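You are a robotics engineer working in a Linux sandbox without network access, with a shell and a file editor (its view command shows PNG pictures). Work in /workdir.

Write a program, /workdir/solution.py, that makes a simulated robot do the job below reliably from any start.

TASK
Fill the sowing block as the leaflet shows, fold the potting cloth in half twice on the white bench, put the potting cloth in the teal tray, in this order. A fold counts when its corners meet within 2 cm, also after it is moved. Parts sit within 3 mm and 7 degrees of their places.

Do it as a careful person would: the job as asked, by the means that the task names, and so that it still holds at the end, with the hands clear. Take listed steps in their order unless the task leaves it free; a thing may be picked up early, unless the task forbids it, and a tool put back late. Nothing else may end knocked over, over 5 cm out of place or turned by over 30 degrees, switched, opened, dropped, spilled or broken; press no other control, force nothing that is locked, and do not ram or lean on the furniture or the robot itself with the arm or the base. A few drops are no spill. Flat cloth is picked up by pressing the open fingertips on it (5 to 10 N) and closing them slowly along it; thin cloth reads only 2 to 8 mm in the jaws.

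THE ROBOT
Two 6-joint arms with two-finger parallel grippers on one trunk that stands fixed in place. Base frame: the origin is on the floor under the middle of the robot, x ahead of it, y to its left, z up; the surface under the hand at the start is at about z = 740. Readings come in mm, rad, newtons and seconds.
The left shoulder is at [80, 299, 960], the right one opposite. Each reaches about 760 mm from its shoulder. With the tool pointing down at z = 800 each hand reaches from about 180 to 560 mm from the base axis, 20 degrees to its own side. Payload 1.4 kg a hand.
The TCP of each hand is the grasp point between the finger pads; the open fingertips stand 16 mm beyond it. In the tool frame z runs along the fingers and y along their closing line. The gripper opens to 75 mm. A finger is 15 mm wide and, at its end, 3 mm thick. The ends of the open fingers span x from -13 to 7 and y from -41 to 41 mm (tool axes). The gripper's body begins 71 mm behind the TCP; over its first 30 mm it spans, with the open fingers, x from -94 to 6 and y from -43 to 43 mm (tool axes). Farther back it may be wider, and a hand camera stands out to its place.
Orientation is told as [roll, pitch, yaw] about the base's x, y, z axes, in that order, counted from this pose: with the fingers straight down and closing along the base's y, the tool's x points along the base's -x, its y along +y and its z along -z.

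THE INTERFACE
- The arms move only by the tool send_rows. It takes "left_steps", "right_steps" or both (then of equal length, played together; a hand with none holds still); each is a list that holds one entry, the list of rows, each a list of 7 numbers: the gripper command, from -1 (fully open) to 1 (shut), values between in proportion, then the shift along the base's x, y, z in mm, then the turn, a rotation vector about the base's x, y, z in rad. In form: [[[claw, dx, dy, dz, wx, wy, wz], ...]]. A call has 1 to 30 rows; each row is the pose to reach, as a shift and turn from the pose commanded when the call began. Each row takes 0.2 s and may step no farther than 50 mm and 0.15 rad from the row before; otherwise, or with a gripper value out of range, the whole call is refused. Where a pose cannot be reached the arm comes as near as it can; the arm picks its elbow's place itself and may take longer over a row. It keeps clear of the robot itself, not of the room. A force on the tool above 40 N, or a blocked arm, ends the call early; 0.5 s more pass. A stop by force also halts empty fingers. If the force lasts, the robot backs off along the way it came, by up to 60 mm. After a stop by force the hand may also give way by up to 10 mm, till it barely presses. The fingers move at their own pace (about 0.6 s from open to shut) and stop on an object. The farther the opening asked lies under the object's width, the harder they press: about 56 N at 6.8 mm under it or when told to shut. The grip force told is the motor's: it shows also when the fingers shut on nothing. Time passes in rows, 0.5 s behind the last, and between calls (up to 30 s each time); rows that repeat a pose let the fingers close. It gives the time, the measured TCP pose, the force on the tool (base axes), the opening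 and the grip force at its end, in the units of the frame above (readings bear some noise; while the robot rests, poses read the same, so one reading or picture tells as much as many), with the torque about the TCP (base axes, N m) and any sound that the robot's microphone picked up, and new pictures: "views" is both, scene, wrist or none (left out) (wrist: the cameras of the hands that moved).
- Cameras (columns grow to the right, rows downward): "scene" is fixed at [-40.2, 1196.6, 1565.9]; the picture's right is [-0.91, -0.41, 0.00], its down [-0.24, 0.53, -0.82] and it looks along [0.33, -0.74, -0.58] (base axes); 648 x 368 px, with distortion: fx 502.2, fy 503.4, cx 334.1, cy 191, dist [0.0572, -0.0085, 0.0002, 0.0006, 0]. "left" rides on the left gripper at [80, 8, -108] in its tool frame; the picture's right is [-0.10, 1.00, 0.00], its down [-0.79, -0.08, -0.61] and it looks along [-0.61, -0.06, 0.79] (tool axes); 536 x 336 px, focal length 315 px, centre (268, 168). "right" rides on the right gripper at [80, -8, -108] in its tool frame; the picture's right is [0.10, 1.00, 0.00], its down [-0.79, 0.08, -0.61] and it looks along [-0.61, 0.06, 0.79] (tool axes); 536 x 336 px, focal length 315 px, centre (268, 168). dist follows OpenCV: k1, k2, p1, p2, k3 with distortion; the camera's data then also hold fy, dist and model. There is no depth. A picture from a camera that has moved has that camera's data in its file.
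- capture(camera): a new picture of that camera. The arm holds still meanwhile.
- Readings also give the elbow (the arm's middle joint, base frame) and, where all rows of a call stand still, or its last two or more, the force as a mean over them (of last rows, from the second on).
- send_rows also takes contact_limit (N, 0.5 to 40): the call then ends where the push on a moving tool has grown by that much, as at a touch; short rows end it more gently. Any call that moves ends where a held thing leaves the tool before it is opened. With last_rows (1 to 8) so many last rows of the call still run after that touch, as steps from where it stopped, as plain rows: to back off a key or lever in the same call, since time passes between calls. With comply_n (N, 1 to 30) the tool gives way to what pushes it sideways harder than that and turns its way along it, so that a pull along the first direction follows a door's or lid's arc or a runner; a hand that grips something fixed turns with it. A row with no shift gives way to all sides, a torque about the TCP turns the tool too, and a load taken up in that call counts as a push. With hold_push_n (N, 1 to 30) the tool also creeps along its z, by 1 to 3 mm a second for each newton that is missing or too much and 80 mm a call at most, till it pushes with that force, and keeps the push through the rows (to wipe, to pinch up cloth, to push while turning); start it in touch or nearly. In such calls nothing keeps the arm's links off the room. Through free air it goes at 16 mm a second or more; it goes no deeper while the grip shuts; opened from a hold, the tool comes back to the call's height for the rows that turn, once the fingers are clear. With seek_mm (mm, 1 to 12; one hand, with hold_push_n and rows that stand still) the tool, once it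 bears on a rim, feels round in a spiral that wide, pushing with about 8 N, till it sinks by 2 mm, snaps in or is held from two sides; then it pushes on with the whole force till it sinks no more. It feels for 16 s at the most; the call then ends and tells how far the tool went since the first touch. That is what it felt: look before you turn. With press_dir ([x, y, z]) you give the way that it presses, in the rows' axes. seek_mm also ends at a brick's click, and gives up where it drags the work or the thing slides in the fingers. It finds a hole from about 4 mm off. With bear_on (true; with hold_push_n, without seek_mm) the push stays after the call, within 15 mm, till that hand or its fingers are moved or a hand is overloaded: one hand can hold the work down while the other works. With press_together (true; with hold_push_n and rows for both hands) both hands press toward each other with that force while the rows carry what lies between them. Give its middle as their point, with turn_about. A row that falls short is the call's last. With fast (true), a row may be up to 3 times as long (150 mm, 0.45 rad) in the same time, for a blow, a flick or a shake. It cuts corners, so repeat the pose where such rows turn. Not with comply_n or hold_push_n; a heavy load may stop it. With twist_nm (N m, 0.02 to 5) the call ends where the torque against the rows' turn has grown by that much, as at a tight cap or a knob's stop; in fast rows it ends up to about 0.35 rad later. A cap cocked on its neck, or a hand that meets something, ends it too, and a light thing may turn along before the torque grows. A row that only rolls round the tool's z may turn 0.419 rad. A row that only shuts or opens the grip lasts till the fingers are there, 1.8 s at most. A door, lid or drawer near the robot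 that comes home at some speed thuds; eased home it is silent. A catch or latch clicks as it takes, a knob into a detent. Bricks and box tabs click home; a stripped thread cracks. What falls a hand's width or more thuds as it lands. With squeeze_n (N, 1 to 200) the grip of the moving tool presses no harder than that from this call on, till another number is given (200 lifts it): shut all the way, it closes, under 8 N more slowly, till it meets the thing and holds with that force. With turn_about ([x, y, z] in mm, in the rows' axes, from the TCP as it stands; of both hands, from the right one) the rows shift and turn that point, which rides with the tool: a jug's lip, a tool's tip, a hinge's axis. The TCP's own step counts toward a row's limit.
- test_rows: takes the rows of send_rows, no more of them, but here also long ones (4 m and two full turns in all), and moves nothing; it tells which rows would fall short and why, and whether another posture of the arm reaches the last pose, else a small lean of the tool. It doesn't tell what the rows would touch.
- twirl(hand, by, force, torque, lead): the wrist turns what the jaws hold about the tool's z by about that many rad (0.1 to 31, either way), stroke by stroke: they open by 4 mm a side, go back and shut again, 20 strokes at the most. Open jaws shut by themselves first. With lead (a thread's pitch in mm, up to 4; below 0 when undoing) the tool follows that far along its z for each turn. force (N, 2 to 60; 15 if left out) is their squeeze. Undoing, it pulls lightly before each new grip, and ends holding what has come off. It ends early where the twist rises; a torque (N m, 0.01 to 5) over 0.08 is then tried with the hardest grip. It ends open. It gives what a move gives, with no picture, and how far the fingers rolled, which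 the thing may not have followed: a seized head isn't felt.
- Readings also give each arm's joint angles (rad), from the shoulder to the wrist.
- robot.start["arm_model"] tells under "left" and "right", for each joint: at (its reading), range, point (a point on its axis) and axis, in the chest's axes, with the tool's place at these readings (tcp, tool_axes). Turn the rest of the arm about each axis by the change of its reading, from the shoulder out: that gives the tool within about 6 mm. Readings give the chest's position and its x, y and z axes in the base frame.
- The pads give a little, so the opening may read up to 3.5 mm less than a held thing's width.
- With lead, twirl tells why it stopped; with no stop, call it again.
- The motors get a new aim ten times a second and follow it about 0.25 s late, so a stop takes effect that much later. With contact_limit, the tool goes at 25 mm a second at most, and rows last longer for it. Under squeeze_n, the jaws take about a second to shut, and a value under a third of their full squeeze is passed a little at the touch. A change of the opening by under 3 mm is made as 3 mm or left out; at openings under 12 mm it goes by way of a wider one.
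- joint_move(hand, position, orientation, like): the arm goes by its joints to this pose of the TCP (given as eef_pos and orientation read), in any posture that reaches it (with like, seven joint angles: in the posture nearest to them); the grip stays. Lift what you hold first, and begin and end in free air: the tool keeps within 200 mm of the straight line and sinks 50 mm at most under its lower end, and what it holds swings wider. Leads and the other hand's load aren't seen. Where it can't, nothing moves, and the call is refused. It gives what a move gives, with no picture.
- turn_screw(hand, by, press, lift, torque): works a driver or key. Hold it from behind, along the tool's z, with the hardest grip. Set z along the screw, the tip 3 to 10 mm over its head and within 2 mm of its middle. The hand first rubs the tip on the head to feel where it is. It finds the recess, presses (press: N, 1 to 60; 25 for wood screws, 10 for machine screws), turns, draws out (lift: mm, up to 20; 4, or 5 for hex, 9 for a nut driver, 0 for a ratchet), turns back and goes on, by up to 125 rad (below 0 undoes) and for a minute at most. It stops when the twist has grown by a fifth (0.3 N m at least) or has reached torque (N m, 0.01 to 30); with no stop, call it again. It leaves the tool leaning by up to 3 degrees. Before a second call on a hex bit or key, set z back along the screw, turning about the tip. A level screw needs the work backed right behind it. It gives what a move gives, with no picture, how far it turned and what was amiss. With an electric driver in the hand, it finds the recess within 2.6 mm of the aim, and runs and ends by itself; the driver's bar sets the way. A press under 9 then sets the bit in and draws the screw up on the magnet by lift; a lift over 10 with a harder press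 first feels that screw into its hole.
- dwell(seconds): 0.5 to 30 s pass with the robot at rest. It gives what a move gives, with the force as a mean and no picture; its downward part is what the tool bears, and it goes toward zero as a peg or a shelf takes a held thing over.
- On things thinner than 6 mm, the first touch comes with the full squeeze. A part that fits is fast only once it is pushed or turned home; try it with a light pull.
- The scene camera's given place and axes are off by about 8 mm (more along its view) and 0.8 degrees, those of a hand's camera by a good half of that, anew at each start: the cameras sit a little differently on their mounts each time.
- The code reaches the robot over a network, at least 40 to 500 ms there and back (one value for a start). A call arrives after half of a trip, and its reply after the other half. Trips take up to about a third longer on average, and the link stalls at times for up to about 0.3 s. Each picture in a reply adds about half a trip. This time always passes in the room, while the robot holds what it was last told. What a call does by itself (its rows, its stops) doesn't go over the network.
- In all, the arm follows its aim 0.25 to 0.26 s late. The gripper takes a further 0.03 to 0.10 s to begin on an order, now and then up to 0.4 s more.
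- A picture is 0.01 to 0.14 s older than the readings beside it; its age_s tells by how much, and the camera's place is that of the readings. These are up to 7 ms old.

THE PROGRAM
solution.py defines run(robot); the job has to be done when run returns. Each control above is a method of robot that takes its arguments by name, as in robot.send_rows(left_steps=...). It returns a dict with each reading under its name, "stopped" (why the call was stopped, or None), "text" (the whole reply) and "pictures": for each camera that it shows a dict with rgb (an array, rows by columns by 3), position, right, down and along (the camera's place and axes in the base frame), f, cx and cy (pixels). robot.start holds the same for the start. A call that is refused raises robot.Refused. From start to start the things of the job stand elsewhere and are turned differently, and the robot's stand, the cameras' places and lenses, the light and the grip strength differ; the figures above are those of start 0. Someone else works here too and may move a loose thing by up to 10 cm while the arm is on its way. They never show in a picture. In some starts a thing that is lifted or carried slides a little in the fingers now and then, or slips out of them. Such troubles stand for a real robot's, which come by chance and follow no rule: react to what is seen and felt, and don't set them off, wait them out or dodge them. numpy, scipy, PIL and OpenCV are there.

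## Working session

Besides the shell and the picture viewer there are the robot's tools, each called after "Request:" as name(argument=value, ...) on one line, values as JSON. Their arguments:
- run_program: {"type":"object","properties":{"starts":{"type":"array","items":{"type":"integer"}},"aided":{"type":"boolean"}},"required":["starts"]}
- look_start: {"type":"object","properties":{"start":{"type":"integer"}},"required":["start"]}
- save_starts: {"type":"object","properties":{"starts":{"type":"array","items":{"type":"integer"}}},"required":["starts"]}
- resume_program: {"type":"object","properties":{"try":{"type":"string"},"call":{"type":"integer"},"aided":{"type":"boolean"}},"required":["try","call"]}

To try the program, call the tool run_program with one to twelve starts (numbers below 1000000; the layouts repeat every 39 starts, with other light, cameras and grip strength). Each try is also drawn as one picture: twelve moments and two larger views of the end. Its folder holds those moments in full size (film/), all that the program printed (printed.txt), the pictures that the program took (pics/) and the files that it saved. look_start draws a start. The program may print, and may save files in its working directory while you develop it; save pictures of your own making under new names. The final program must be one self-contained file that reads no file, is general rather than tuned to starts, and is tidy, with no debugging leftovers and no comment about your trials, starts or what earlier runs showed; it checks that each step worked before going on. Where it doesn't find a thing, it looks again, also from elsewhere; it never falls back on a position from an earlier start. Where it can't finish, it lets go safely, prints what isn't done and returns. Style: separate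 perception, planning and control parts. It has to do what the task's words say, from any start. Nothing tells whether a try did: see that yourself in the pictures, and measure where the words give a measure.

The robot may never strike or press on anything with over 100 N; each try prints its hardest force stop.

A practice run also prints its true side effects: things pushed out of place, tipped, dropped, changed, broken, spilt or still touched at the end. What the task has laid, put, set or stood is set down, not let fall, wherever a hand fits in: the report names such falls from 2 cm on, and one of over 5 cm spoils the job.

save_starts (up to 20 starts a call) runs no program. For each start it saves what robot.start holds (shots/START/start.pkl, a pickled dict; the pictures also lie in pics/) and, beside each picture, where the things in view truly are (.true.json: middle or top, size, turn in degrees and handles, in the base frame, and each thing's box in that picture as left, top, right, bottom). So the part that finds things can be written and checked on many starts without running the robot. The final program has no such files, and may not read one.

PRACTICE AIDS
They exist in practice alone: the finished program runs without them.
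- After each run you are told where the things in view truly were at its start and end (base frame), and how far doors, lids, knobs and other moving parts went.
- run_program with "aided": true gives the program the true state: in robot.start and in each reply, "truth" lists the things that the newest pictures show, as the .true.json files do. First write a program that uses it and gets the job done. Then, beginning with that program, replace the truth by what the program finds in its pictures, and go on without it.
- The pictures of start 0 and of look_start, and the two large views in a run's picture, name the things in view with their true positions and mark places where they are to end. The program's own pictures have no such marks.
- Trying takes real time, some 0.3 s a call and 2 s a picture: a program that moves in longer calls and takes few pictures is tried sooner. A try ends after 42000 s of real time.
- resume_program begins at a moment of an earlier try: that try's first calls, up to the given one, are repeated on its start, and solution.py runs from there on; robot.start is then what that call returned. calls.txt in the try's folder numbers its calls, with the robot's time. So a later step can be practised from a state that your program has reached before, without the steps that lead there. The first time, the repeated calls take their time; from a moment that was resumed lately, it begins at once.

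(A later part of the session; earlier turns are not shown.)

```bash
cd /workdir; cat runs/096_start145/log.txt | cut -c1-220 | head -90
```

```text
[4 10s] block 0.86 635 stay 0 misses [0.2]
[7 16s] block 0.91 670 stay 0 misses [1.1 1. ]
[10 22s] block 0.84 612 stay 0 misses [1.2 1.2 1.3]
[13 27s] block 0.89 699 stay 0 misses [1.1 1.6 1.4 0.8]
[16 32s] block 0.81 699 stay 0 misses [1.5 1.1 1.9 0.9 1.7]
[19 40s] block 0.75 583 stay 0 misses [1.3 1.2 1.8 1.  2.1 1.4]
[22 44s] block 0.74 599 stay 0 misses [1.5 1.2 1.9 1.3 2.3 2.2 3.4]
[32 70s] block 0.86 481 stay 1 misses [  1.5   1.2   1.9   1.3   2.3   2.2   3.4 146.7]
[38 87s] block 0.82 699 stay 2 misses [  1.5   1.3   1.9   1.3   2.3   2.2   3.4 140.  112.6]
[41 93s] block 0.85 682 stay 3 misses [  1.4   1.3   1.9   1.3   2.4   2.2   3.4 140.7 104.  148.2]
[44 100s] block 0.73 496 stay 4 misses [  1.5   1.3   1.9   1.4   2.3   2.2   3.4 120.1  99.8 145.4  41.3]
[66 157s] block 0.86 526 stay 5 misses [  1.5   1.3   1.9   1.4   2.3   2.2   3.4  87.9  72.4 122.6  59.1 184.9]
[69 167s] block 0.88 489 stay 6 misses [  1.4   1.4   1.8   1.4   2.4   2.2   3.4  81.1  64.9 119.8  75.2 185.8 127.6]
[72 173s] block 0.87 667 stay 7 misses [  1.5   1.3   1.8   1.4   2.3   2.2   3.4  29.6  56.8 101.3 129.4 140.9  60.3  59.1]
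[88 212s] found blue seed tube [276.14 440.57 739.99] [ 0. -0.  1.] [(0.2, 287.0, 422.0, 1), (0.17, 605.0, 396.0, 1)] 0.64
[88 212s] found yellow seed tube [393.18 392.49 740.03] [ 0.01 -0.    1.  ] [(0.22, 386.0, 412.0, 1), (0.2, 805.0, 365.0, 1)] 0.51
[88 212s] found red seed tube [415.78 481.83 740.32] [-0.01 -0.01  1.  ] [(0.23, 415.0, 503.0, 1), (0.19, 788.0, 226.0, 1)] 0.56
[88 212s] found purple seed tube [245.32 364.1  740.2 ] [0.01 0.01 1.  ] [(0.2, 224.0, 365.0, 1), (0.19, 779.0, 292.0, 1)] 0.67
[88 212s] found green seed tube [344.24 449.31 740.32] [ 0.   -0.01  1.  ] [(0.25, 334.0, 469.0, 1), (0.2, 356.0, 431.0, 1)] 0.6
[88 212s] found dust blower [342.53 510.74 739.6 ] [ 0. -0.  1.] [(0.32, 414.0, 305.0, 1), (0.27, 734.0, 251.0, 1)] 0.64
[88 212s] found soil tamper [413.29 554.6  740.12] [-0. -0.  1.] [(0.27, 510.0, 285.0, 1), (0.24, 529.0, 481.0, 1)] 0.67
[88 212s] found seedling dibber [295.38 311.09 740.12] [-0. -0.  1.] [(0.47, 285.0, 231.0, 1), (0.35, 413.0, 304.0, 1)] 0.67
[88 212s] found leaf brush [284.23 230.6  740.1 ] [0.01 0.01 1.  ] [(0.29, 194.0, 105.0, 1), (0.27, 699.0, 242.0, 1)] 0.69
[88 212s] found dropper bottle [413.45 307.03 740.3 ] [-0.   -0.01  1.  ] [(0.43, 712.0, 263.0, 1), (0.38, 709.0, 109.0, 1)] 0.68
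[104 273s] found yellow seed tube [393.77 392.97 739.94] [-0.   -0.01  1.  ] [(0.2, 805.0, 365.0, 1), (0.18, 607.0, 445.0, 1)] 0.56
[104 273s] found red seed tube [415.84 482.54 739.9 ] [-0.01 -0.01  1.  ] [(0.2, 418.0, 503.0, 1), (0.18, 789.0, 225.0, 1)] 0.59
[105 273s] take blue seed tube [276.37 440.56 789.99] yaw -17 slant 50 room 34 gap 42.4
[108 286s]   refit blue seed tube [ 0.27  0.22 -0.01 -0.24 -0.44  0.  ] 0.75 0.82 119
[112 292s]   refit blue seed tube [ 1.7  -1.12  0.27 -0.26 -1.22 -0.  ] 0.68 0.76 105
[113 295s]    settle [-0.67 -0.73  0.41] [0.02 0.12 0.37]
[114 297s]   gap 23.2 held [37.08  0.   32.36]
[117 302s]   held [ 1.8   0.56 -1.95 -0.09 -0.    0.11] 0.85 23.2
[118 302s] put blue seed tube True [622.52 641.91 799.31] yaw 31 slant 50 room 23
[121 307s]   held [ 1.94  0.66 -2.01 -0.14 -0.    0.17] 0.87 23.2
[121 307s]   block [-0.03  1.31  0.05  0.   -0.    0.09] 0.04 586
[121 307s] TROUBLE the block is not where it was
[124 311s] block again [435.89 689.77 767.03] 0.05 244
[127 318s] block again [674.94 593.4  771.75] 0.05 218
[130 326s] block again [546.8  501.02 758.73] 0.14 278
[133 333s] block again [462.77 656.59 782.44] 0.27 228
[136 338s] block again [747.97 587.64 775.4 ] 0.15 142
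[136 338s] FAILED Traceback (most recent call last):
  File "solution.py", line 2344, in run
    self.put()
    ~~~~~~~~^^
  File "solution.py", line 2270, in put
    poses = poses_after(self.look_at(sought, way))
  File "solution.py", line 2265, in poses_after
    goal = shifted(seat_of(workplace.refit_block(view), part), aim) if in_hole else place
                           ~~~~~~~~~~~~~~~~~~~~~^^^^^^
  File "solution.py", line 2149, in refit_block
    raise Failure("the block is not where it was")
<run_path>.Failure: the block is not where it was

During handling of the above exception, another exception occurred:

Traceback (most recent call last):
  File "solution.py", line 2675, in run
    step()
    ~~~~^^
  File "solution.py", line 2351, in run
    self.review()
    ~~~~~~~~~~~^^
  File "solution.py", line 2308, in review
    views = self.workplace.check_seated()
  File "solution.py", line 2114, in check_seated
    views = self.look_for_block()
  File "solution.py", line 2110, in look_for_block
    raise Failure("the sowing block was not found again")
<run_path>.Failure: the sowing block was not found again

[138 341s]   held [ 2.08  0.37 -3.13  0.04  0.   -0.05] 0.66 23.2
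[139 341s] put blue seed tube False [390.   210.   788.76] yaw 45 slant 50 room 29
[142 347s]   held [-0.5  -0.19  1.86 -0.04  0.    0.05] 0.91 23.2
[146 354s]   held [-0.57 -0.15  1.99  0.07  0.   -0.08] 0.83 23.2
[147 356s]   down -3 0.0 [ 1.19 -0.48  2.62] [-1.1  0.4  2.6]
[151 361s]   refit blue seed tube [ 1.58 -0.33 -0.95 -0.14  0.32  0.  ] 0.62 0.71 101
[153 368s] END
```

```bash
cd /workdir; cat src/00_head.py src/10_things.py
```

```text
"""Fill the sowing block, fold the potting cloth twice and put it in the teal tray.

Lengths are in mm and angles in rad. Poses are 4x4 matrices, in the base frame unless said otherwise.
The file runs from geometry and the models of the things through perception, planning and control to the job.
"""
import itertools
from dataclasses import dataclass
from functools import partial

import cv2
import numpy as np
from scipy.optimize import least_squares
from scipy.spatial.transform import Rotation

DEG = np.pi / 180
UP = np.array([0.0, 0.0, 1.0])


class Failure(Exception):
    """A step that did not work."""


class Setback(Failure):
    """A failure after which the step can be tried again."""


# ======================================================================================================
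# Geometry
# ======================================================================================================

def rot(vector):
    return Rotation.from_rotvec(vector).as_matrix()


def rotvec(matrix):
    return Rotation.from_matrix(matrix).as_rotvec()


def unit(vectors):
    return vectors / np.maximum(np.linalg.norm(vectors, axis=-1, keepdims=True), 1e-9)


def wrap(angle):
    return (angle + np.pi) % (2 * np.pi) - np.pi


def heading(vector):
    return np.arctan2(vector[..., 1], vector[..., 0])


def grid_of(*axes):
    """All combinations of the values on the axes, one to a row."""
    return np.stack(np.meshgrid(*axes, indexing="ij"), -1).reshape(-1, len(axes)).astype(float)


def about(axis, angles):
    """Turns about a coordinate axis, for one angle or an array of them."""
    i, j = (axis + 1) % 3, (axis + 2) % 3
    turns = np.zeros(np.shape(angles) + (3, 3))
    turns[..., axis, axis] = 1
    turns[..., i, i] = turns[..., j, j] = np.cos(angles)
    turns[..., j, i] = np.sin(angles)
    turns[..., i, j] = -np.sin(angles)
    return turns


def pose_of(position, axes=np.eye(3)):
    position = np.asarray(position, float)
    pose = np.zeros(np.broadcast_shapes(position.shape[:-1], axes.shape[:-2]) + (4, 4))
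    pose[..., :3, :3], pose[..., :3, 3], pose[..., 3, 3] = axes, position, 1
    return pose


def apply(pose, points):
    """Points given in the pose's frame, in the outer frame; a stack of poses gives a stack of points."""
    points = np.asarray(points, float)
    origin = pose[..., :3, 3] if points.ndim == 1 else pose[..., None, :3, 3]
    return points @ np.swapaxes(pose[..., :3, :3], -1, -2) + origin


def nudged(pose, twist):
    """The pose shifted by twist[:3] and turned about its own origin by twist[3:], in outer axes."""
    return pose_of(pose[..., :3, 3] + twist[..., :3], rot(twist[..., 3:]) @ pose[..., :3, :3])


def twist_between(start, end):
    turn = end[..., :3, :3] @ np.swapaxes(start[..., :3, :3], -1, -2)
    return np.concatenate([end[..., :3, 3] - start[..., :3, 3], rotvec(turn)], -1)


def shifted(pose, shift):
    return pose_of(pose[..., :3, 3] + shift, pose[..., :3, :3])


def tool_pose(position, yaw=0.0, tilt=0.0, lean=0.0):
    """Fingers down and closing across the yaw; tilt points them ahead, lean to the left."""
    return pose_of(position, about(2, yaw) @ about(0, lean) @ about(1, np.pi - np.asarray(tilt)))


def poses_between(start, end, step, turn=0.11):
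    """Evenly spaced poses after start up to end."""
    twist = twist_between(start, end)
    size = np.linalg.norm(twist.reshape(-1, 2, 3), axis=2) / [step, turn]
    return np.array([nudged(start, twist * share) for share in np.linspace(0, 1, int(size.max()) + 2)[1:]])


class Kinematics:
    """An arm as heading, shoulder, elbow, wrist pitch, wrist swing and roll; works on stacks of poses."""

    LIMITS = np.array([[-2.4, 2.4], [-1.45, 1.95], [0.36, 2.7], [-1.2, 1.72], [-1.45, 1.45], [-1.93, 1.93]])

    def __init__(self, start, side):
        model = start["arm_model"][side]
        points, axes = np.array(model["point"]), np.array(model["axis"])
        wrist = points[5] + axes[5] * ((points[6] - points[5]) @ axes[5])
        self.base = np.array(start["chest position"]) + [points[0, 0], points[0, 1], points[1, 2]]
        self.setback = np.linalg.norm((points[1] - points[0])[:2])
        self.links = np.linalg.norm([points[3] - points[1], points[4] - points[3], wrist - points[4]], axis=1)
        self.hand = np.array(model["tool_axes"]) @ (model["tcp"] - wrist)

    def chain(self, joints):
        """The places of shoulder, elbow, wrist pitch joint and wrist centre."""
        pitch = np.cumsum(joints[..., 1:4], -1)
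        zero = np.zeros_like(pitch[..., :1])
        out = self.setback + np.cumsum(np.concatenate([zero, self.links * np.sin(pitch)], -1), -1)
        up = np.cumsum(np.concatenate([zero, self.links * np.cos(pitch)], -1), -1)
        return self.base + np.stack([out * np.cos(joints[..., :1]), out * np.sin(joints[..., :1]), up], -1)

    def forward(self, joints):
        axes = (about(2, joints[..., 0]) @ about(1, joints[..., 1:4].sum(-1))
                @ about(0, joints[..., 4]) @ about(2, joints[..., 5]))
        return pose_of(self.chain(joints)[..., 3, :] + axes @ self.hand, axes)

    def inverse(self, pose):
        wrist = apply(pose, -self.hand) - self.base
        bearing = heading(wrist)
        axes = about(2, -bearing) @ pose[..., :3, :3]
        pitch = np.arctan2(axes[..., 0, 2], axes[..., 2, 2]) % (2 * np.pi)
        swing = -np.arcsin(np.clip(axes[..., 1, 2], -1, 1))
        roll = np.arctan2(axes[..., 1, 0], axes[..., 1, 1])
        upper, fore, last = self.links
        out = np.hypot(wrist[..., 0], wrist[..., 1]) - self.setback - last * np.sin(pitch)
        up = wrist[..., 2] - last * np.cos(pitch)
        elbow = np.arccos(np.clip((out**2 + up**2 - upper**2 - fore**2) / (2 * upper * fore), -1, 1))
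        shoulder = np.arctan2(out, up) - np.arctan2(fore * np.sin(elbow), upper + fore * np.cos(elbow))
        return np.stack([bearing, shoulder, elbow, pitch - shoulder - elbow, swing, roll], -1)

    def levers(self, joints):
        """How hard the hand's weight turns each joint, in units of a 300 mm lever."""
        pose, chain = self.forward(joints), self.chain(joints)
        arms = apply(pose, [-44.0, 0.0, -130.0])[..., None, :] - chain
        plane = about(2, joints[..., 0])
        swing_axis = (plane @ about(1, joints[..., 1:4].sum(-1)))[..., 0]
        axes = np.stack([plane[..., 1]] * 3 + [swing_axis], -2)
        levers = np.zeros(joints.shape)
        levers[..., 1:5] = (np.cross(arms, -UP) * axes).sum(-1) / 300
        return levers


# ======================================================================================================
# The things: hand, block and parts
# ======================================================================================================

BENCH = 740.0
TRUNK_MIDDLE, TRUNK_HALF = np.array([0.0, 0.0, 827.0]), np.array([160.0, 430.0, 33.0])


def line_points(start, end, step):
    """Points along a line, away from its ends, and its direction at each."""
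    start, end = np.asarray(start, float), np.asarray(end, float)
    count = max(2, int(np.linalg.norm(end - start) / step))
    shares = np.arange(1, count + 1)[:, None] / (count + 1)
    return start + (end - start) * shares, np.tile(unit(end - start), (count, 1))


def box_distance(points, half):
    """Distance from points to a box around the origin; below zero inside."""
    beyond = np.abs(points) - half
    return np.linalg.norm(np.maximum(beyond, 0), axis=-1) + np.minimum(beyond.max(-1), 0)


def joined(pieces):
    return tuple(np.concatenate(column) for column in zip(*pieces))


class Hand:
    """The gripper's shape in the tool frame."""

    OPEN = 75.0
    TIP = 16.0
    FINGER_OUTLINE = np.array([[6.4, 23, -50], [6, 7.2, -11.3], [5.9, 2.4, 16], [5, 0, 16], [-5.2, 0, 16],
                               [-17.2, 0, 2.9], [-40.7, 0, -33]])

    @classmethod
    def outline(cls, gap):
        corners = [(cls.FINGER_OUTLINE + [0, gap / 2, 0]) * [1, side, 1] for side in (1, -1)]
        return joined(line_points(a, b, 2.5) for finger in corners for a, b in zip(finger, finger[1:]))

    @classmethod
    def hulls(cls, gap):
        """Convex pieces that together cover what the hand's own camera sees of it."""
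        tip = [[6, 0, 16], [6, 2.4, 16], [-5.2, 0, 16], [-17.2, 0, 2.9], [6, 7.2, -11.3], [6, 0, -11.3], [-27, 0, -12]]
        root = [[6, 7.2, -11.3], [6, 0, -11.3], [-27, 0, -12], [6.4, 23, -50], [6.4, 24, -70], [6, 0, -70], [-65, 0, -70]]
        plate = grid_of([8, -30], [-70, 70], [-63, -75])
        return [(np.array(piece) + [0, gap / 2, 0]) * [1, side, 1] for piece in (tip, root) for side in (1, -1)] + [plate]

    @classmethod
    def balls(cls, gap):
        """Rows of x, y, z and radius that fill the fingers, the body and the camera."""
        rows = []
        for z in (14.5, 9, 2, -6, -15, -25, -36, -48, -58):
            back = np.interp(z, [-47, -33, -14, 4, 16], [-88, -58, -38, -19, -7])
            radius = np.interp(z, [-50, -11, 16], [23, 7.2, 2.6]) / 2
            for x in np.linspace(back + radius, 6 - radius, int((6 - back) / (4 + radius)) + 1):
                rows += [[x, side * (gap / 2 + radius), z, radius] for side in (1, -1)]
        rows += [[x, y, -77, 15] for x in (-82, -57, -32, -7) for y in (-42, -14, 14, 42)]
        rows += [[x, 0, -122, 9] for x in (0, 18, 36, 54, 72)]
        return np.array(rows + [[90, 0, -122, 24], [-44, 0, -115, 36], [-44, 0, -185, 70]])

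    @classmethod
    def on_tips(cls, tips, axes):
        """Tool poses with the fingers' ends over the given points and their lowest corner at that height."""
        corners = apply(pose_of(np.zeros(3), axes), grid_of([-5.2, 5.9], [-4, 4], [0]))
        return pose_of(tips - axes[..., 2] * cls.TIP - corners[..., 2].min(-1)[..., None] * UP, axes)


class Block:
    """The sowing block. Its frame lies in the middle of its top, with y toward the colour marks."""

    HALF = np.array([128.0, 58.0])
    HEIGHT = 28.0
    TOP = BENCH + HEIGHT
    CHAMFER = 1.2
    HOLE_DEPTH = 18.0
    HOLES = np.array([[x, y, 0.0] for y in (30, -30) for x in (-102, -51, 0, 51, 102)])
    BORES = np.array([24, 24, 24, 24, 24, 38, 32, 28, 31, 26]) / 2
    CORNERS = np.c_[HALF * [[-1, -1], [1, -1], [1, 1], [-1, 1]], np.zeros(4)]

    @classmethod
    def outline(cls, eye):
        """The edges seen from a point: points and directions."""
        pieces = []
        for a, b in zip(cls.CORNERS, np.roll(cls.CORNERS, -1, 0)):
            pieces.append(line_points(a, b, 4))
            if (eye - a) @ np.cross(b - a, UP) > 0:
                pieces.append(line_points(a - cls.HEIGHT * UP, b - cls.HEIGHT * UP, 4))
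        for hole in cls.HOLES[:5]:
            mark = hole + [[-12, 16.5, 0.2], [12, 16.5, 0.2], [12, 25, 0.2], [-12, 25, 0.2]]
            pieces += [line_points(a, b, 3) for a, b in zip(mark, np.roll(mark, -1, 0))]
        turns = about(2, np.arange(32) * np.pi / 16)
        for hole, bore in zip(cls.HOLES, cls.BORES):
            inner = hole + turns[..., 0] * bore - cls.CHAMFER * UP
            covered = ((eye - inner) * turns[..., 0]).sum(1) > (eye - inner)[:, 2]
            pieces.append((np.where(covered[:, None], hole + turns[..., 0] * (bore + cls.CHAMFER), inner), turns[..., 1]))
        return joined(pieces)

    @classmethod
    def mouths(cls):
        """A ring of points around each hole."""
        return cls.HOLES[:, None] + (cls.BORES + 2 * cls.CHAMFER)[:, None, None] * about(2, np.arange(12) * np.pi / 6)[..., 0]

    @classmethod
    def hull(cls):
        return np.r_[cls.CORNERS, cls.CORNERS - cls.HEIGHT * UP]

    @classmethod
    def distance(cls, points):
        """Distance from points in the block's frame to its body."""
        return box_distance(points + cls.HEIGHT / 2 * UP, np.r_[cls.HALF, cls.HEIGHT / 2])


class Outline:
    """A level rectangle by half its size, with five stations on each side from +x round to -y.

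    Bulges move the stations outward, and height is how far the border may stand up.
    """

    def __init__(self, half, bulges=0.0, sides=(0, 1, 2, 3), height=0.0):
        self.half, self.height = np.array(half, float), height
        self.normals = np.repeat(about(2, np.array(sides) * np.pi / 2)[..., 0], 5, 0)
        along = np.cross(UP, self.normals) * np.tile([-0.9, -0.45, 0, 0.45, 0.9], len(sides))[:, None]
        self.points = (self.normals + along) * np.r_[half, 0] + self.normals * np.reshape(bulges, (-1, 1))


class Cloth:
    """The potting cloth with its wavy hem: open, folded once and folded twice. The last fold lies at -x of its frame.

    The line that halves the open cloth runs along the y of the frame MIDDLE.
    """

    TOP = BENCH + 1
    OPEN = Outline([171, 162], [[1, 0, 7, 2, 1], [-5, -12, -8, -7, 0], [1, -10, -6, -6, 2], [-1, -1, 8, 5, 5]])
    MIDDLE = pose_of([0.5, 0, 0], about(2, -0.9 * DEG))
    STRIP = Outline([84, 162], height=20)
    PACKET = Outline([81, 85], height=30)
    END = Outline([30, 84], sides=(0, 1, 3))


class Tray:
    """The teal tray. Its frame lies on the bench under its middle."""

    INNER = np.array([107.0, 117.0])
    OUTER = Outline(INNER + 4)
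    FLOOR, RIM = BENCH + 4, BENCH + 25


def frame_at(position, yaw):
    """A level pose on the open cloth's top."""
    position = np.asarray(position, float)
    return pose_of(np.concatenate([position[..., :2], np.full(position.shape[:-1] + (1,), Cloth.TOP)], -1), about(2, yaw))


def place_of(frame):
    """The x, y and yaw of a level frame."""
    return np.r_[frame[:2, 3], heading(frame[:3, 0])]
```

```bash
cd /workdir; cat src/20_see.py
```

```text
# ======================================================================================================
# Perception: pictures and edges
# ======================================================================================================

def sample(image, pixels):
    """The image's values at sub-pixel places of any array shape; zero outside."""
    flat = np.zeros((-(-max(pixels.size, 2) // 1024) * 512, 2), np.float32)
    count = pixels.size // 2
    flat[:count] = pixels.reshape(-1, 2)
    values = cv2.remap(image, flat.reshape(-1, 512, 2), None, cv2.INTER_LINEAR)
    return values.reshape(len(flat), -1)[:count].reshape(pixels.shape[:-1] + image.shape[2:])


def soft(value, low, high):
    """0 at low, 1 at high, linear between."""
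    return np.clip((value - low) / (high - low), 0, 1).astype(np.float32)


class Lens:
    """A pinhole camera model."""

    def __init__(self, picture):
        self.focal = picture["f"]
        self.centre = np.array([picture["cx"], picture["cy"]]) - 0.5
        self.shape = picture["rgb"].shape[:2]

    def project(self, camera, points):
        local = apply(np.linalg.inv(camera), points)
        pixels = local[..., :2] / np.maximum(local[..., 2:], 1.0) * self.focal + self.centre
        return np.clip(pixels, -5000, 5000)

    def free_of(self, camera, hulls, margin=3):
        """1 where none of the convex bodies covers the picture, with a margin in pixels."""
        free = np.ones(self.shape, np.uint8)
        for hull in hulls:
            if apply(np.linalg.inv(camera), hull)[:, 2].min() > 5:
                cv2.fillConvexPoly(free, cv2.convexHull(np.round(self.project(camera, hull)).astype(np.int32)), 0)
        kernel = np.ones((2 * margin + 1,) * 2, np.uint8)
        return cv2.erode(free, kernel, borderType=cv2.BORDER_CONSTANT, borderValue=0).astype(np.float32)


class View:
    """A picture of a hand camera, with colours told relative to the bench's white.

    load and other are the hulls of what the hand holds, in the tool frame, and of the other arm.
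    """

    def __init__(self, picture, rig, joints, gap, load=(), other=()):
        self.rig, self.lens, self.joints, self.gap, self.load, self.other = rig, rig.lens, joints, gap, load, other
        rgb = picture["rgb"].astype(np.float32)
        self.edges = cv2.GaussianBlur(np.sqrt(rgb + 8), (0, 0), 0.7)
        right, down = (cv2.Sobel(self.edges, -1, *order, scale=1 / 8) for order in ((1, 0), (0, 1)))
        self.tensor = cv2.GaussianBlur(np.dstack([(right * right).sum(2), (right * down).sum(2), (down * down).sum(2)]), (0, 0), 1.2)
        self.place()
        smooth = cv2.GaussianBlur(rgb, (0, 0), 0.8) + 6
        relative = smooth / self.bench_white(smooth)
        self.light = relative.mean(2)
        self.red = np.log(relative[..., 0] / relative[..., 1])
        self.blue = np.log(relative[..., 2] / relative[..., 1])

    def place(self, pitch=0.0):
        """Take the camera's pose from the rig's present calibration, with the wrist pitched by so much more."""
        self.tool = self.rig.tool(self.joints + pitch * np.eye(6)[3])
        self.camera = self.tool @ self.rig.mount
        pixels = grid_of(*map(np.arange, self.lens.shape))[:, ::-1]
        beyond = np.abs(self.on_plane(pixels, TRUNK_MIDDLE[2] + TRUNK_HALF[2]) - TRUNK_MIDDLE) - TRUNK_HALF
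        past_trunk = (beyond[:, :2].max(1) > 8) | (self.camera[0, 3] > 250) | (self.camera[2, 3] < 860)
        self.free = self.lens.free_of(self.rig.mount, Hand.hulls(self.gap)) * past_trunk.reshape(self.lens.shape)

    def bench_white(self, rgb):
        pixels = grid_of(np.arange(0, self.lens.shape[1], 4), np.arange(0, self.lens.shape[0], 4))
        colours, spots = sample(rgb, pixels), self.on_plane(pixels, BENCH)
        plain = ((sample(self.free, pixels) > 0.5) & (colours.max(1) < 1.35 * colours.min(1)) & (colours[:, 1] > 100)
                 & (np.abs(spots[:, 0] - 450) < 300) & (np.abs(spots[:, 1]) < 650))
        if plain.sum() > 150:
            self.rig.white = np.median(colours[plain], 0)
        return self.rig.white

    def project(self, points):
        return self.lens.project(self.camera, points)

    def on_plane(self, pixels, height):
        rays = np.concatenate([(pixels - self.lens.centre) / self.lens.focal, np.ones_like(pixels[..., :1])], -1)
        rays = rays @ self.camera[:3, :3].T
        return self.camera[:3, 3] + rays * (height - self.camera[2, 3]) / np.minimum(rays[..., 2:], -1e-3)

    def free_of(self, hulls, margin=2):
        return self.free * self.lens.free_of(self.camera, hulls, margin)

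    def normals(self, points, directions):
        """Pixels of points on an edge, and the edge's normals in the picture."""
        pixels = self.project(points)
        along = unit(self.project(points + directions * 0.5) - pixels)
        return pixels, along[..., ::-1] * [1, -1]

    def find_edges(self, pixels, normals, reach):
        """Offset and weight of the strongest colour edge within reach along each normal."""
        steps = np.arange(-reach - 0.5, reach + 0.51, 0.25)
        profile = sample(self.edges, pixels[:, None] + steps[:, None] * normals[:, None])
        slope, steps = np.linalg.norm(profile[:, 4:] - profile[:, :-4], axis=2), steps[2:-2]
        peak, strength = slope.argmax(1), slope.max(1)
        crest = np.maximum(slope - 0.8 * strength[:, None], 0) * (np.abs(steps - steps[peak, None]) < 1.1)
        offsets = (crest * steps).sum(1) / (crest.sum(1) + 1e-9)
        return offsets, np.minimum(strength / 1.2, 1) * (peak > 0) * (peak < len(steps) - 1)


@dataclass
class Fit:
    pose: np.ndarray
    covariance: np.ndarray
    support: float
    count: int


def spread_of(shift, turn, axes=np.eye(3)):
    """Information matrix of a pose known to these standard deviations along and about the axes."""
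    scaled = np.kron(np.eye(2), axes) / np.r_[np.broadcast_to(shift, 3), np.broadcast_to(turn, 3)]
    return scaled @ scaled.T


def snap(view, usable, outline, pose, shifts):
    """Of the shifted poses, the one whose outline lies on the strongest edges, and that strength from 0 to 1."""
    points, directions = outline(apply(np.linalg.inv(pose), view.camera[:3, 3]))
    normals = view.normals(apply(pose, points), directions @ pose[:3, :3].T)[1]
    pixels = view.project(apply(pose, points) + shifts[:, None])
    step = np.linalg.norm(sample(view.edges, pixels + 0.8 * normals) - sample(view.edges, pixels - 0.8 * normals), axis=2)
    seen = sample(usable, pixels)
    strengths = (seen * step / (step + 0.9)).sum(1) / (seen.sum(1) + 0.2 * len(points))
    return shifted(pose, shifts[strengths.argmax()]), strengths.max()


def align(sights, outline, pose, information, reaches, prior=None):
    """Move a thing's pose till its outline lies on the edges in the pictures.

    sights are pairs of a view and a mask of its usable pixels; information tells how firmly the pose is tied to
    the prior. The support is the share of the visible outline that ends on an edge.
    """
    prior = pose if prior is None else prior
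    hessian, support, count = information, 0.0, 0
    for reach in reaches:
        found = []
        for view, usable in sights:
            points, directions = outline(apply(np.linalg.inv(pose), view.camera[:3, 3]))
            pixels, normals = view.normals(apply(pose, points), directions @ pose[:3, :3].T)
            seen = sample(usable, pixels) > 0.99
            offsets, weights = view.find_edges(pixels[seen], normals[seen], reach)
            found.append((view, points[seen], pixels[seen] + normals[seen] * offsets[:, None], normals[seen], weights))
        weights = np.concatenate([entry[4] for entry in found])

        def misses(trial):
            return np.concatenate([((view.project(apply(trial, points)) - goals) * normals).sum(1)
                                   for view, points, goals, normals, _ in found])

        for _ in range(3):
            miss = misses(pose)
            slopes = np.array([(misses(nudged(pose, step)) - miss) / step.sum()
                               for step in np.diag([0.01] * 3 + [1e-4] * 3)])
            weighted = slopes * (weights**2 / (1 + (miss / max(reach / 4, 0.4))**2))
            hessian = weighted @ slopes.T + information
            pose = nudged(pose, -np.linalg.solve(hessian, weighted @ miss + information @ twist_between(prior, pose)))
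        count = len(weights)
        support = ((np.abs(misses(pose)) < 0.8) & (weights > 0.2)).sum() / max(count, 1)
    return Fit(pose, np.linalg.inv(hessian), support, count)


# ======================================================================================================
# Perception: the block, and what it tells about the arms
# ======================================================================================================

def levelled(block):
    return pose_of([*block[:2, 3], Block.TOP], about(2, heading(block[:3, 0])))


def search_block(view, usable, middle, span, yaws):
    """The likeliest level pose of the block's pattern of wood and holes, within span of middle."""
    cell = 4.0
    wood = soft(view.red, 0.15, 0.3) * soft(-view.blue, 0.15, 0.3) * soft(view.light, 0.12, 0.2) * soft(view.light, 0.8, 0.6)
    around_light = cv2.morphologyEx(view.light, cv2.MORPH_CLOSE, np.ones((41, 41), np.uint8))
    evidence = np.dstack([2 * wood - 1, soft(view.light / around_light, 0.85, 0.55) * 2]) * usable[..., None]
    offsets = np.arange(-(span + 160) // cell, (span + 160) // cell + 1) * cell
    spots = grid_of(middle[0] + offsets, middle[1] + offsets, [Block.TOP]).reshape(len(offsets), -1, 3)
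    woods, darks = cv2.split(sample(evidence, view.project(spots)))
    stencil = grid_of(np.arange(-38, 39) * cell, np.arange(-38, 39) * cell, [0])
    inside = (np.abs(spots[..., :2] - middle[:2]) <= span).all(-1)
    toward = -view.camera[:3, 2]
    best = (-np.inf, None)
    for yaw in yaws:
        local = stencil @ about(2, yaw)
        rim = (np.linalg.norm(local[:, None] - Block.HOLES, axis=2) - Block.BORES).min(1)
        edge = (np.abs(local[:, :2]) - Block.HALF).max(1)
        zones = [(edge < -2) & (rim > 2), (edge > 4) & (edge < 14) & (stencil @ toward < 0), rim < -2]
        top, around, holes = ((zone / zone.sum()).reshape(77, 77).astype(np.float32) for zone in zones)
        score = np.where(inside, cv2.filter2D(woods, -1, top - 0.5 * around) + cv2.filter2D(darks, -1, holes - top), -9)
        if score.max() > best[0]:
            best = (score.max(), pose_of(spots[np.unravel_index(score.argmax(), score.shape)], about(2, yaw)))
    return best[1]


def find_block(view, usable_at, middle, span, yaws, flips=(0.0,)):
    """The best edge fit of the block around the search's result, which may be a hole's pitch off.

    usable_at gives the usable pixels for a pose of the block, or for an unknown one.
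    """
    guess = search_block(view, usable_at(None), middle, span, yaws)
    guesses = [guess @ pose_of([slide, 0, 0], about(2, flip)) for slide in (0, -51, 51) for flip in flips]
    fits = [align([(view, usable_at(guess))], Block.outline, guess, spread_of(25, 4 * DEG), (9, 6, 4, 3, 2, 1.5))
            for guess in guesses]
    return max(fits, key=lambda fit: fit.support * min(fit.count, 200))


class Rig:
    """Where an arm's tool and camera truly are, given its joint readings.

    The errors are a shift and turn of the workspace, which the joints follow only so far, joint offsets, sag under
    the hand's weight, and a shift and turn of the tool. The tool's place reads about true at the workspace's middle.
    """

    USUAL = np.r_[0, 0, 2, np.array([0, -0.5, 0, *[0] * 6, 0.25, 0.25, 0.8, 0.4]) * DEG, 0.7, 0, -1.1, 0, 0, 0]
    SPREAD = np.r_[12, 8, 3, np.array([0.3, 0.5, 1, 1, 0.3, 0.3, 2.8, 1.5, 3, 0.3, 0.4, 0.6, 0.7]) * DEG, [0.8] * 3, [0.25 * DEG] * 3]
    FOLLOWED = 0.15

    def __init__(self, start, side):
        picture = start["pictures"][side]
        self.kinematics, self.lens = Kinematics(start, side), Lens(picture)
        self.middle = np.array([400, self.kinematics.base[1], 850])
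        self.errors = self.USUAL
        self.white = np.full(3, 180.0, np.float32)
        axes = rot(rotvec(np.array([picture["right"], picture["down"], picture["along"]]).T))
        self.mount = np.linalg.inv(read_pose(start, side)) @ pose_of(picture["position"], axes)

    def bend(self, joints, errors):
        kinematics, small = self.kinematics, 1e-3
        move = pose_of(self.middle + small * errors[:3], rot(small * errors[3:6])) @ pose_of(-self.middle)
        follow = (kinematics.inverse(move @ kinematics.forward(joints)) - joints) / small
        follow *= self.FOLLOWED / np.maximum(np.abs(follow).max(-1, keepdims=True), self.FOLLOWED)
        return follow + errors[6:12] + kinematics.levers(joints) * np.r_[0, errors[12:16], 0]

    def tool(self, joints, errors=None):
        errors = self.errors if errors is None else errors
        return self.kinematics.forward(joints + self.bend(joints, errors)) @ pose_of(errors[16:19], rot(errors[19:]))

    def joints_for(self, tool, rounds=5):
        """The readings at which the tool truly has this pose."""
        joints = true = self.kinematics.inverse(tool @ np.linalg.inv(pose_of(self.errors[16:19], rot(self.errors[19:]))))
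        for _ in range(rounds):
            joints = true - self.bend(joints, self.errors)
        return np.where(true[..., 2:3] > 0.25, joints, true)

    def fit_mount(self, view):
        """Correct the camera's place on the hand by the fingers' outline; tells whether that was found."""
        points, directions = Hand.outline(view.gap)
        pixels, normals = view.normals(apply(view.tool, points), directions @ view.tool[:3, :3].T)
        grey = cv2.GaussianBlur(view.edges.mean(2), (0, 0), 2)
        slope = np.dstack([cv2.Sobel(grey, -1, 1, 0), cv2.Sobel(grey, -1, 0, 1)])
        shifts = grid_of(*[np.arange(-12, 12.1, 1.5)] * 3)
        across = (sample(slope, view.project(apply(view.tool, points + shifts[:, None]))) * normals).sum(2)
        guess = view.tool @ pose_of(shifts[np.minimum(np.abs(across), 3).sum(1).argmax()])
        fit = align([(view, self.lens.free_of(view.camera, []))], lambda eye: (points, directions), guess,
                    spread_of(8, 0.4 * DEG), (5, 3, 2, 1.5), view.tool)
        if fit.support > 0.6:
            self.mount = np.linalg.inv(fit.pose) @ view.camera
            view.place()
        return fit.support > 0.6


def read_pose(reply, side):
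    axes = Rotation.from_euler("xyz", reply[side + "_orientation"]).as_matrix() @ about(1, np.pi)
    return pose_of(reply[side + "_eef_pos"], axes)


class Sighting:
    """The block's pose as one camera saw it, with the means to weigh a miss against it.

    Sightings with the same stay number saw the block at the same place.
    """

    def __init__(self, view, fit, stay):
        self.rig, self.joints, self.stay = view.rig, view.joints, stay
        self.seen = np.linalg.inv(view.tool) @ fit.pose
        lever = fit.pose[:3, 3] - apply(view.tool, [0, 0, -170])
        play = np.block([[np.eye(3), np.cross(np.eye(3), lever).T], [np.zeros((3, 3)), np.eye(3)]])
        play = play * np.r_[[0.5] * 3, [0.12 * DEG] * 3]
        self.whiten = np.linalg.inv(np.linalg.cholesky(fit.covariance + play @ play.T))


def calibrate(sightings):
    """Fit the rigs' errors and the block's places to the sightings; gives its last place and each sighting's miss."""
    rigs, size = list(dict.fromkeys(sighting.rig for sighting in sightings)), len(Rig.SPREAD)
    joints, seen, whiten, stays = (np.array([getattr(sighting, name) for sighting in sightings])
                                   for name in ("joints", "seen", "whiten", "stay"))
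    owners = np.array([rigs.index(sighting.rig) for sighting in sightings])

    def unpack(values):
        scaled, places = values[:size * len(rigs)].reshape(-1, size), values[size * len(rigs):].reshape(-1, 3)
        blocks = pose_of(places * [1, 1, 0] + Block.TOP * UP, about(2, places[:, 2] / 100))
        return Rig.USUAL + scaled * Rig.SPREAD, blocks

    def misses(values):
        errors, blocks = unpack(values)
        tools, middles = np.zeros(seen.shape), []
        for k, rig in enumerate(rigs):
            poses = rig.tool(np.r_[joints[owners == k], [rig.kinematics.inverse(tool_pose(rig.middle))]], errors[k])
            tools[owners == k] = poses[:-1]
            middles.append((poses[-1, :3, 3] - rig.middle - [-1, -1, 2]) / 1.5)
        twists = twist_between(blocks[stays], tools @ seen)
        return np.concatenate([(whiten @ twists[..., None]).ravel(), *middles, values[:size * len(rigs)]])

    guess = [(rig.errors - Rig.USUAL) / Rig.SPREAD for rig in rigs]
    for k in np.unique(stays, return_index=True)[1]:
        block = sightings[k].rig.tool(joints[k]) @ seen[k]
        guess.append([*block[:2, 3], 100 * heading(block[:3, 0])])
    solution = least_squares(misses, np.concatenate(guess), loss="soft_l1", f_scale=2.5, max_nfev=20)
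    errors, blocks = unpack(solution.x)
    for rig, found in zip(rigs, errors):
        rig.errors = found
    return blocks[-1], np.linalg.norm(solution.fun[:6 * len(sightings)].reshape(-1, 6), axis=1)
```

```bash
cd /workdir; ls runs/096_start137/pics | tr '\n' ' '; echo; ls runs/096_start145/pics | tr '\n' ' '; cat dev/off.py; cat dev/rd.py; cat dev/y1.py; cat dev/devhead.py; cat dev/build.sh
```

```text
000_left.json 000_left.png 000_right.json 000_right.png 000_scene.json 000_scene.png 005_left.json 005_left.png 009_left.json 009_left.png 013_left.json 013_left.png 016_left.json 016_left.png 020_left.json 020_left.png 023_left.json 023_left.png 027_left.json 027_left.png 032_right.json 032_right.png 036_right.json 036_right.png 040_right.json 040_right.png 044_right.json 044_right.png 048_right.json 048_right.png 052_right.json 052_right.png 056_right.json 056_right.png 060_right.json 060_right.png 064_right.json 064_right.png 068_right.json 068_right.png 072_right.json 072_right.png 076_right.json 076_right.png 080_right.json 080_right.png 084_right.json 084_right.png 087_right.json 087_right.png 091_right.json 091_right.png 094_right.json 094_right.png 098_right.json 098_right.png 102_right.json 102_right.png 105_right.json 105_right.png 109_right.json 109_right.png 112_right.json 112_right.png 116_right.json 116_right.png 119_right.json 119_right.png 123_right.json 123_right.png 
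000_left.json 000_left.png 000_right.json 000_right.png 000_scene.json 000_scene.png 005_left.json 005_left.png 009_left.json 009_left.png 013_left.json 013_left.png 017_left.json 017_left.png 021_left.json 021_left.png 025_left.json 025_left.png 029_left.json 029_left.png 034_right.json 034_right.png 038_right.json 038_right.png 042_right.json 042_right.png 046_right.json 046_right.png 050_right.json 050_right.png 054_right.json 054_right.png 058_right.json 058_right.png 063_right.json 063_right.png 067_right.json 067_right.png 071_right.json 071_right.png 075_right.json 075_right.png 079_right.json 079_right.png 083_right.json 083_right.png 086_right.json 086_right.png 090_right.json 090_right.png 093_right.json 093_right.png 098_left.json 098_left.png 102_left.json 102_left.png 105_left.json 105_left.png 109_left.json 109_left.png 112_left.json 112_left.png 116_left.json 116_left.png 119_left.json 119_left.png 122_left.json 122_left.png 126_left.json 126_left.png 131_left.json 131_left.png 136_left.json 136_left.png 140_left.json 140_left.png 146_left.json 146_left.png 150_left.json 150_left.png 153_left.json 153_left.png 157_left.json 157_left.png 160_left.json 160_left.png 163_left.json 163_left.png 167_left.json 167_left.png 169_left.json 169_left.png 173_left.json 173_left.png 177_left.json 177_left.png 183_left.json 183_left.png """offline helpers: from off import *"""
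import os,sys,glob,subprocess
_c=os.getcwd(); os.makedirs('/tmp/off',exist_ok=True); os.chdir('/tmp/off')
exec(''.join(open(f).read() for f in sorted(glob.glob('/workdir/src/*.py')))+open('/workdir/dev/devhead.py').read())
os.chdir(_c)
from common import load,truth,save,grid,label,up,calls
say=print
mark=lambda *a,**k:None
def rundir(n,s=None): return sorted(os.path.basename(d) for d in glob.glob(f'/workdir/runs/{int(n):03d}_start{"*" if s is None else s}'))
class Fake:
    def __init__(s,start): s.start=start
def replay(run):
    """-> workplace, views (each with .rgb,.n,.side,.truth)"""
    L=calls(run); W=Workplace(Fake(L[0][2])); W.fit_mounts(); T={}
    p=f'/workdir/runs/{run}/cal.pkl'
    if os.path.exists(p):
        c=pickle.load(open(p,'rb')); W.block=c['block']
        for a in W.body.arms:
            a.rig.mount=c['rigs'][a.side][1]
            if len(c['rigs'][a.side][0])==22: a.rig.errors=c['rigs'][a.side][0]
    V=[]
    for i,(n,k,r) in enumerate(L):
        if 'left_eef_pos' in r: W.body.read(r)
        for t in r.get('truth',[]): T[t['name']]=t
        if n=='capture' and k['camera']!='scene':
            a=getattr(W,k['camera']); v=View(r['pictures'][a.side],a.rig,a.joints,a.gap); v.rgb=r['pictures'][a.side]['rgb']; v.n=i; v.side=a.side; v.truth=dict(T); V.append(v)
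    W.T=T
    return W,V
def draw(v,pts=(),col=(0,255,255),k=1,im=None,mask=False):
    if im is None:
        im=v.rgb.copy()
        if mask: im[v.free<.5]=(im[v.free<.5]*[1.,.5,1.]+[40,0,40]).clip(0,255)
        im=up(im,k)
    if len(pts):
        for u in (v.project(np.array(pts))+.5)*k:
            if 0<=u[0]<im.shape[1] and 0<=u[1]<im.shape[0]: im[int(u[1]),int(u[0])]=col
    return im
def flip(im): return np.ascontiguousarray(im[::-1,::-1])
def blockpts(v,B): return apply(B,Block.outline(apply(np.linalg.inv(B),v.camera[:3,3]))[0])
"""rd.py RUN call dx dy gap: first-fold pinch from the hover at this call, shifted"""
from common import *; import sys
L=calls(sys.argv[1].replace('_','_start')); n=int(sys.argv[2]); S=[x[1] for x in L[n+1:] if x[0]=='send_rows'][:5]; dx,dy,gap=map(float,sys.argv[3:6]); g=1-2*gap/75
side={s:[[[g,dx*a,dy*a*(s[0]=='l'),z,0,0,0] for a,z in((0,8),(1,8),(1,8),(1,4),(1,0),(1,0))]] for s in('left_steps','right_steps')}
for k in S:
    for s in side:
        for r in k[s][0]: r[0]=max(r[0],g)
open('/workdir/solution.py','w').write('import numpy as np\nK='+repr([side]+S)+'''
def run(robot):
    C0=None
    for k in K:
        r=robot.send_rows(**{**k,'views':'wrist'}); t=[x for x in r.get('truth',[]) if x['name']=='potting cloth']; C=np.array(t[0]['own_corners']); C0=C if C0 is None else C0
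        print(r['left_finger_gap'],r['left_eef_pos'][:2],(C-C0)[:,0].round().astype(int).tolist(),end=' | ')
''')
ints=lambda a:' '.join('%d'%round(v) if v==v else '-' for v in np.ravel(a))
_run=run
def run(robot):
    global SHOT
    LIMIT[0]=3500; robot=Recorder(robot); T=robot.T; box=[]; init=Folding.__init__
    def keep(s,w): init(s,w); box.append(s)
    Folding.__init__=keep
    def shot(tag):
        F=box[0]; W=F.workplace; n=_CLOCK[0]
        if tag=='start': pickle.dump(dict(start=robot.start,block=W.block,rigs={a.side:(a.rig.errors,a.rig.mount) for a in W.body.arms}),open('cal.pkl','wb'))
        if 'potting cloth' not in T: return say('SHOT-',tag,n,'g',W.left.gap,W.right.gap)
        if tag in('setback','fold','patted'): robot.capture(camera='scene')
        t=T['potting cloth']; C=np.array(t['own_corners'])
        say('SHOT',tag,n,' '.join('%d,%d,%d'%tuple(c-[0,0,740]) for c in C),'top',int(t['top_z']-740),'g',W.left.gap,W.right.gap)
        if tag in('start','slid','fold','tray'):
            c=F.cloth; D=apply(np.linalg.inv(c.frame),C)[:,:2]; kind={Cloth.OPEN:'O',Cloth.STRIP:'S',Cloth.PACKET:'P'}[c.outline]
            d=lambda i,j:np.linalg.norm(C[i]-C[j]); sp=0 if kind=='O' else max(d(0,3),d(1,2)) if kind=='S' else max(d(i,j) for i in range(4) for j in range(4))
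            say('RESULT',kind,tag,round(sp),'at',ints(place_of(c.frame)/[1,1,DEG]),'|',' '.join('%d,%d'%tuple(np.round(p)) for p in D)); say('OFFS',kind,' | '.join(map(ints,c.offsets.reshape(4,5))))
    SHOT=shot; _run(robot); say('END')
import pickle, time, traceback
_TXT=open('log.txt','w'); _CLOCK=[0,0]; LIMIT=[1300]
def say(*a): print(f'[{_CLOCK[0]} {_CLOCK[1]:.0f}s]',*a,file=_TXT,flush=True)
np.set_printoptions(precision=2,suppress=True,linewidth=200)
class Recorder:
    def __init__(s,robot):
        s.robot=robot; s.start=robot.start; s.Refused=robot.Refused; s.f=open('log.pkl','wb'); pickle.dump(('start',{},robot.start),s.f); s.T={}; s.note(robot.start)
    def note(s,r):
        for t in r.get('truth',[]): s.T.setdefault(t['name'],{}).update(t)
    def __getattr__(s,n):
        def call(**k):
            r=getattr(s.robot,n)(**k); pickle.dump((n,k,r),s.f); s.f.flush(); _CLOCK[0]+=1; _CLOCK[1]=r.get('time_s',_CLOCK[1]); s.note(r); s.last=r
            if _CLOCK[1]>LIMIT[0]: LIMIT[0]=1e9; raise TimeoutError('dev limit')
            if r.get('stopped') or (n=='send_rows' and 'out of reach' in r['text']): say('STOP',r['stopped'] or [l[:5]+l[l.find('(row'):] for l in r['text'].split(chr(10)) if 'out of reach' in l])
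            return r
        return call
def mark(view,tag,outline=None,pose=None,usable=None,pts=()):
    im=(view.edges**2-8).clip(0,255)
    if usable is not None: im[usable<.5]=im[usable<.5]*[1,.75,1]+[20,0,20]
    im=im.clip(0,255).astype(np.uint8)
    if outline is not None: pts=apply(pose,outline(apply(np.linalg.inv(pose),view.camera[:3,3]))[0])
    for u in (view.project(np.array(pts))+.5 if len(pts) else ()):
        if 0<=u[0]<im.shape[1] and 0<=u[1]<im.shape[0]: im[int(u[1]),int(u[0])]=(0,255,255)
    cv2.imwrite(f'm{_CLOCK[0]:04d}_{tag}.jpg',np.ascontiguousarray(im[::-1,::-1,::-1]),[1,92])
SHOT=lambda tag:None
MODE=['H']
#!/bin/bash
# build.sh [experiment.py] : dev build with recorder;  build.sh final : tidy build
cd /workdir
if [ "$1" = final ]; then cat src/*.py | grep -v '# DEV$' > solution.py; else
cat src/*.py dev/devhead.py > dev/lib.py
if [ -n "$1" ]; then (cd dev; cat lib.py cals.py "$@") > solution.py; else cat dev/lib.py dev/devrun.py > solution.py; fi; fi
python3 -m py_compile solution.py
```

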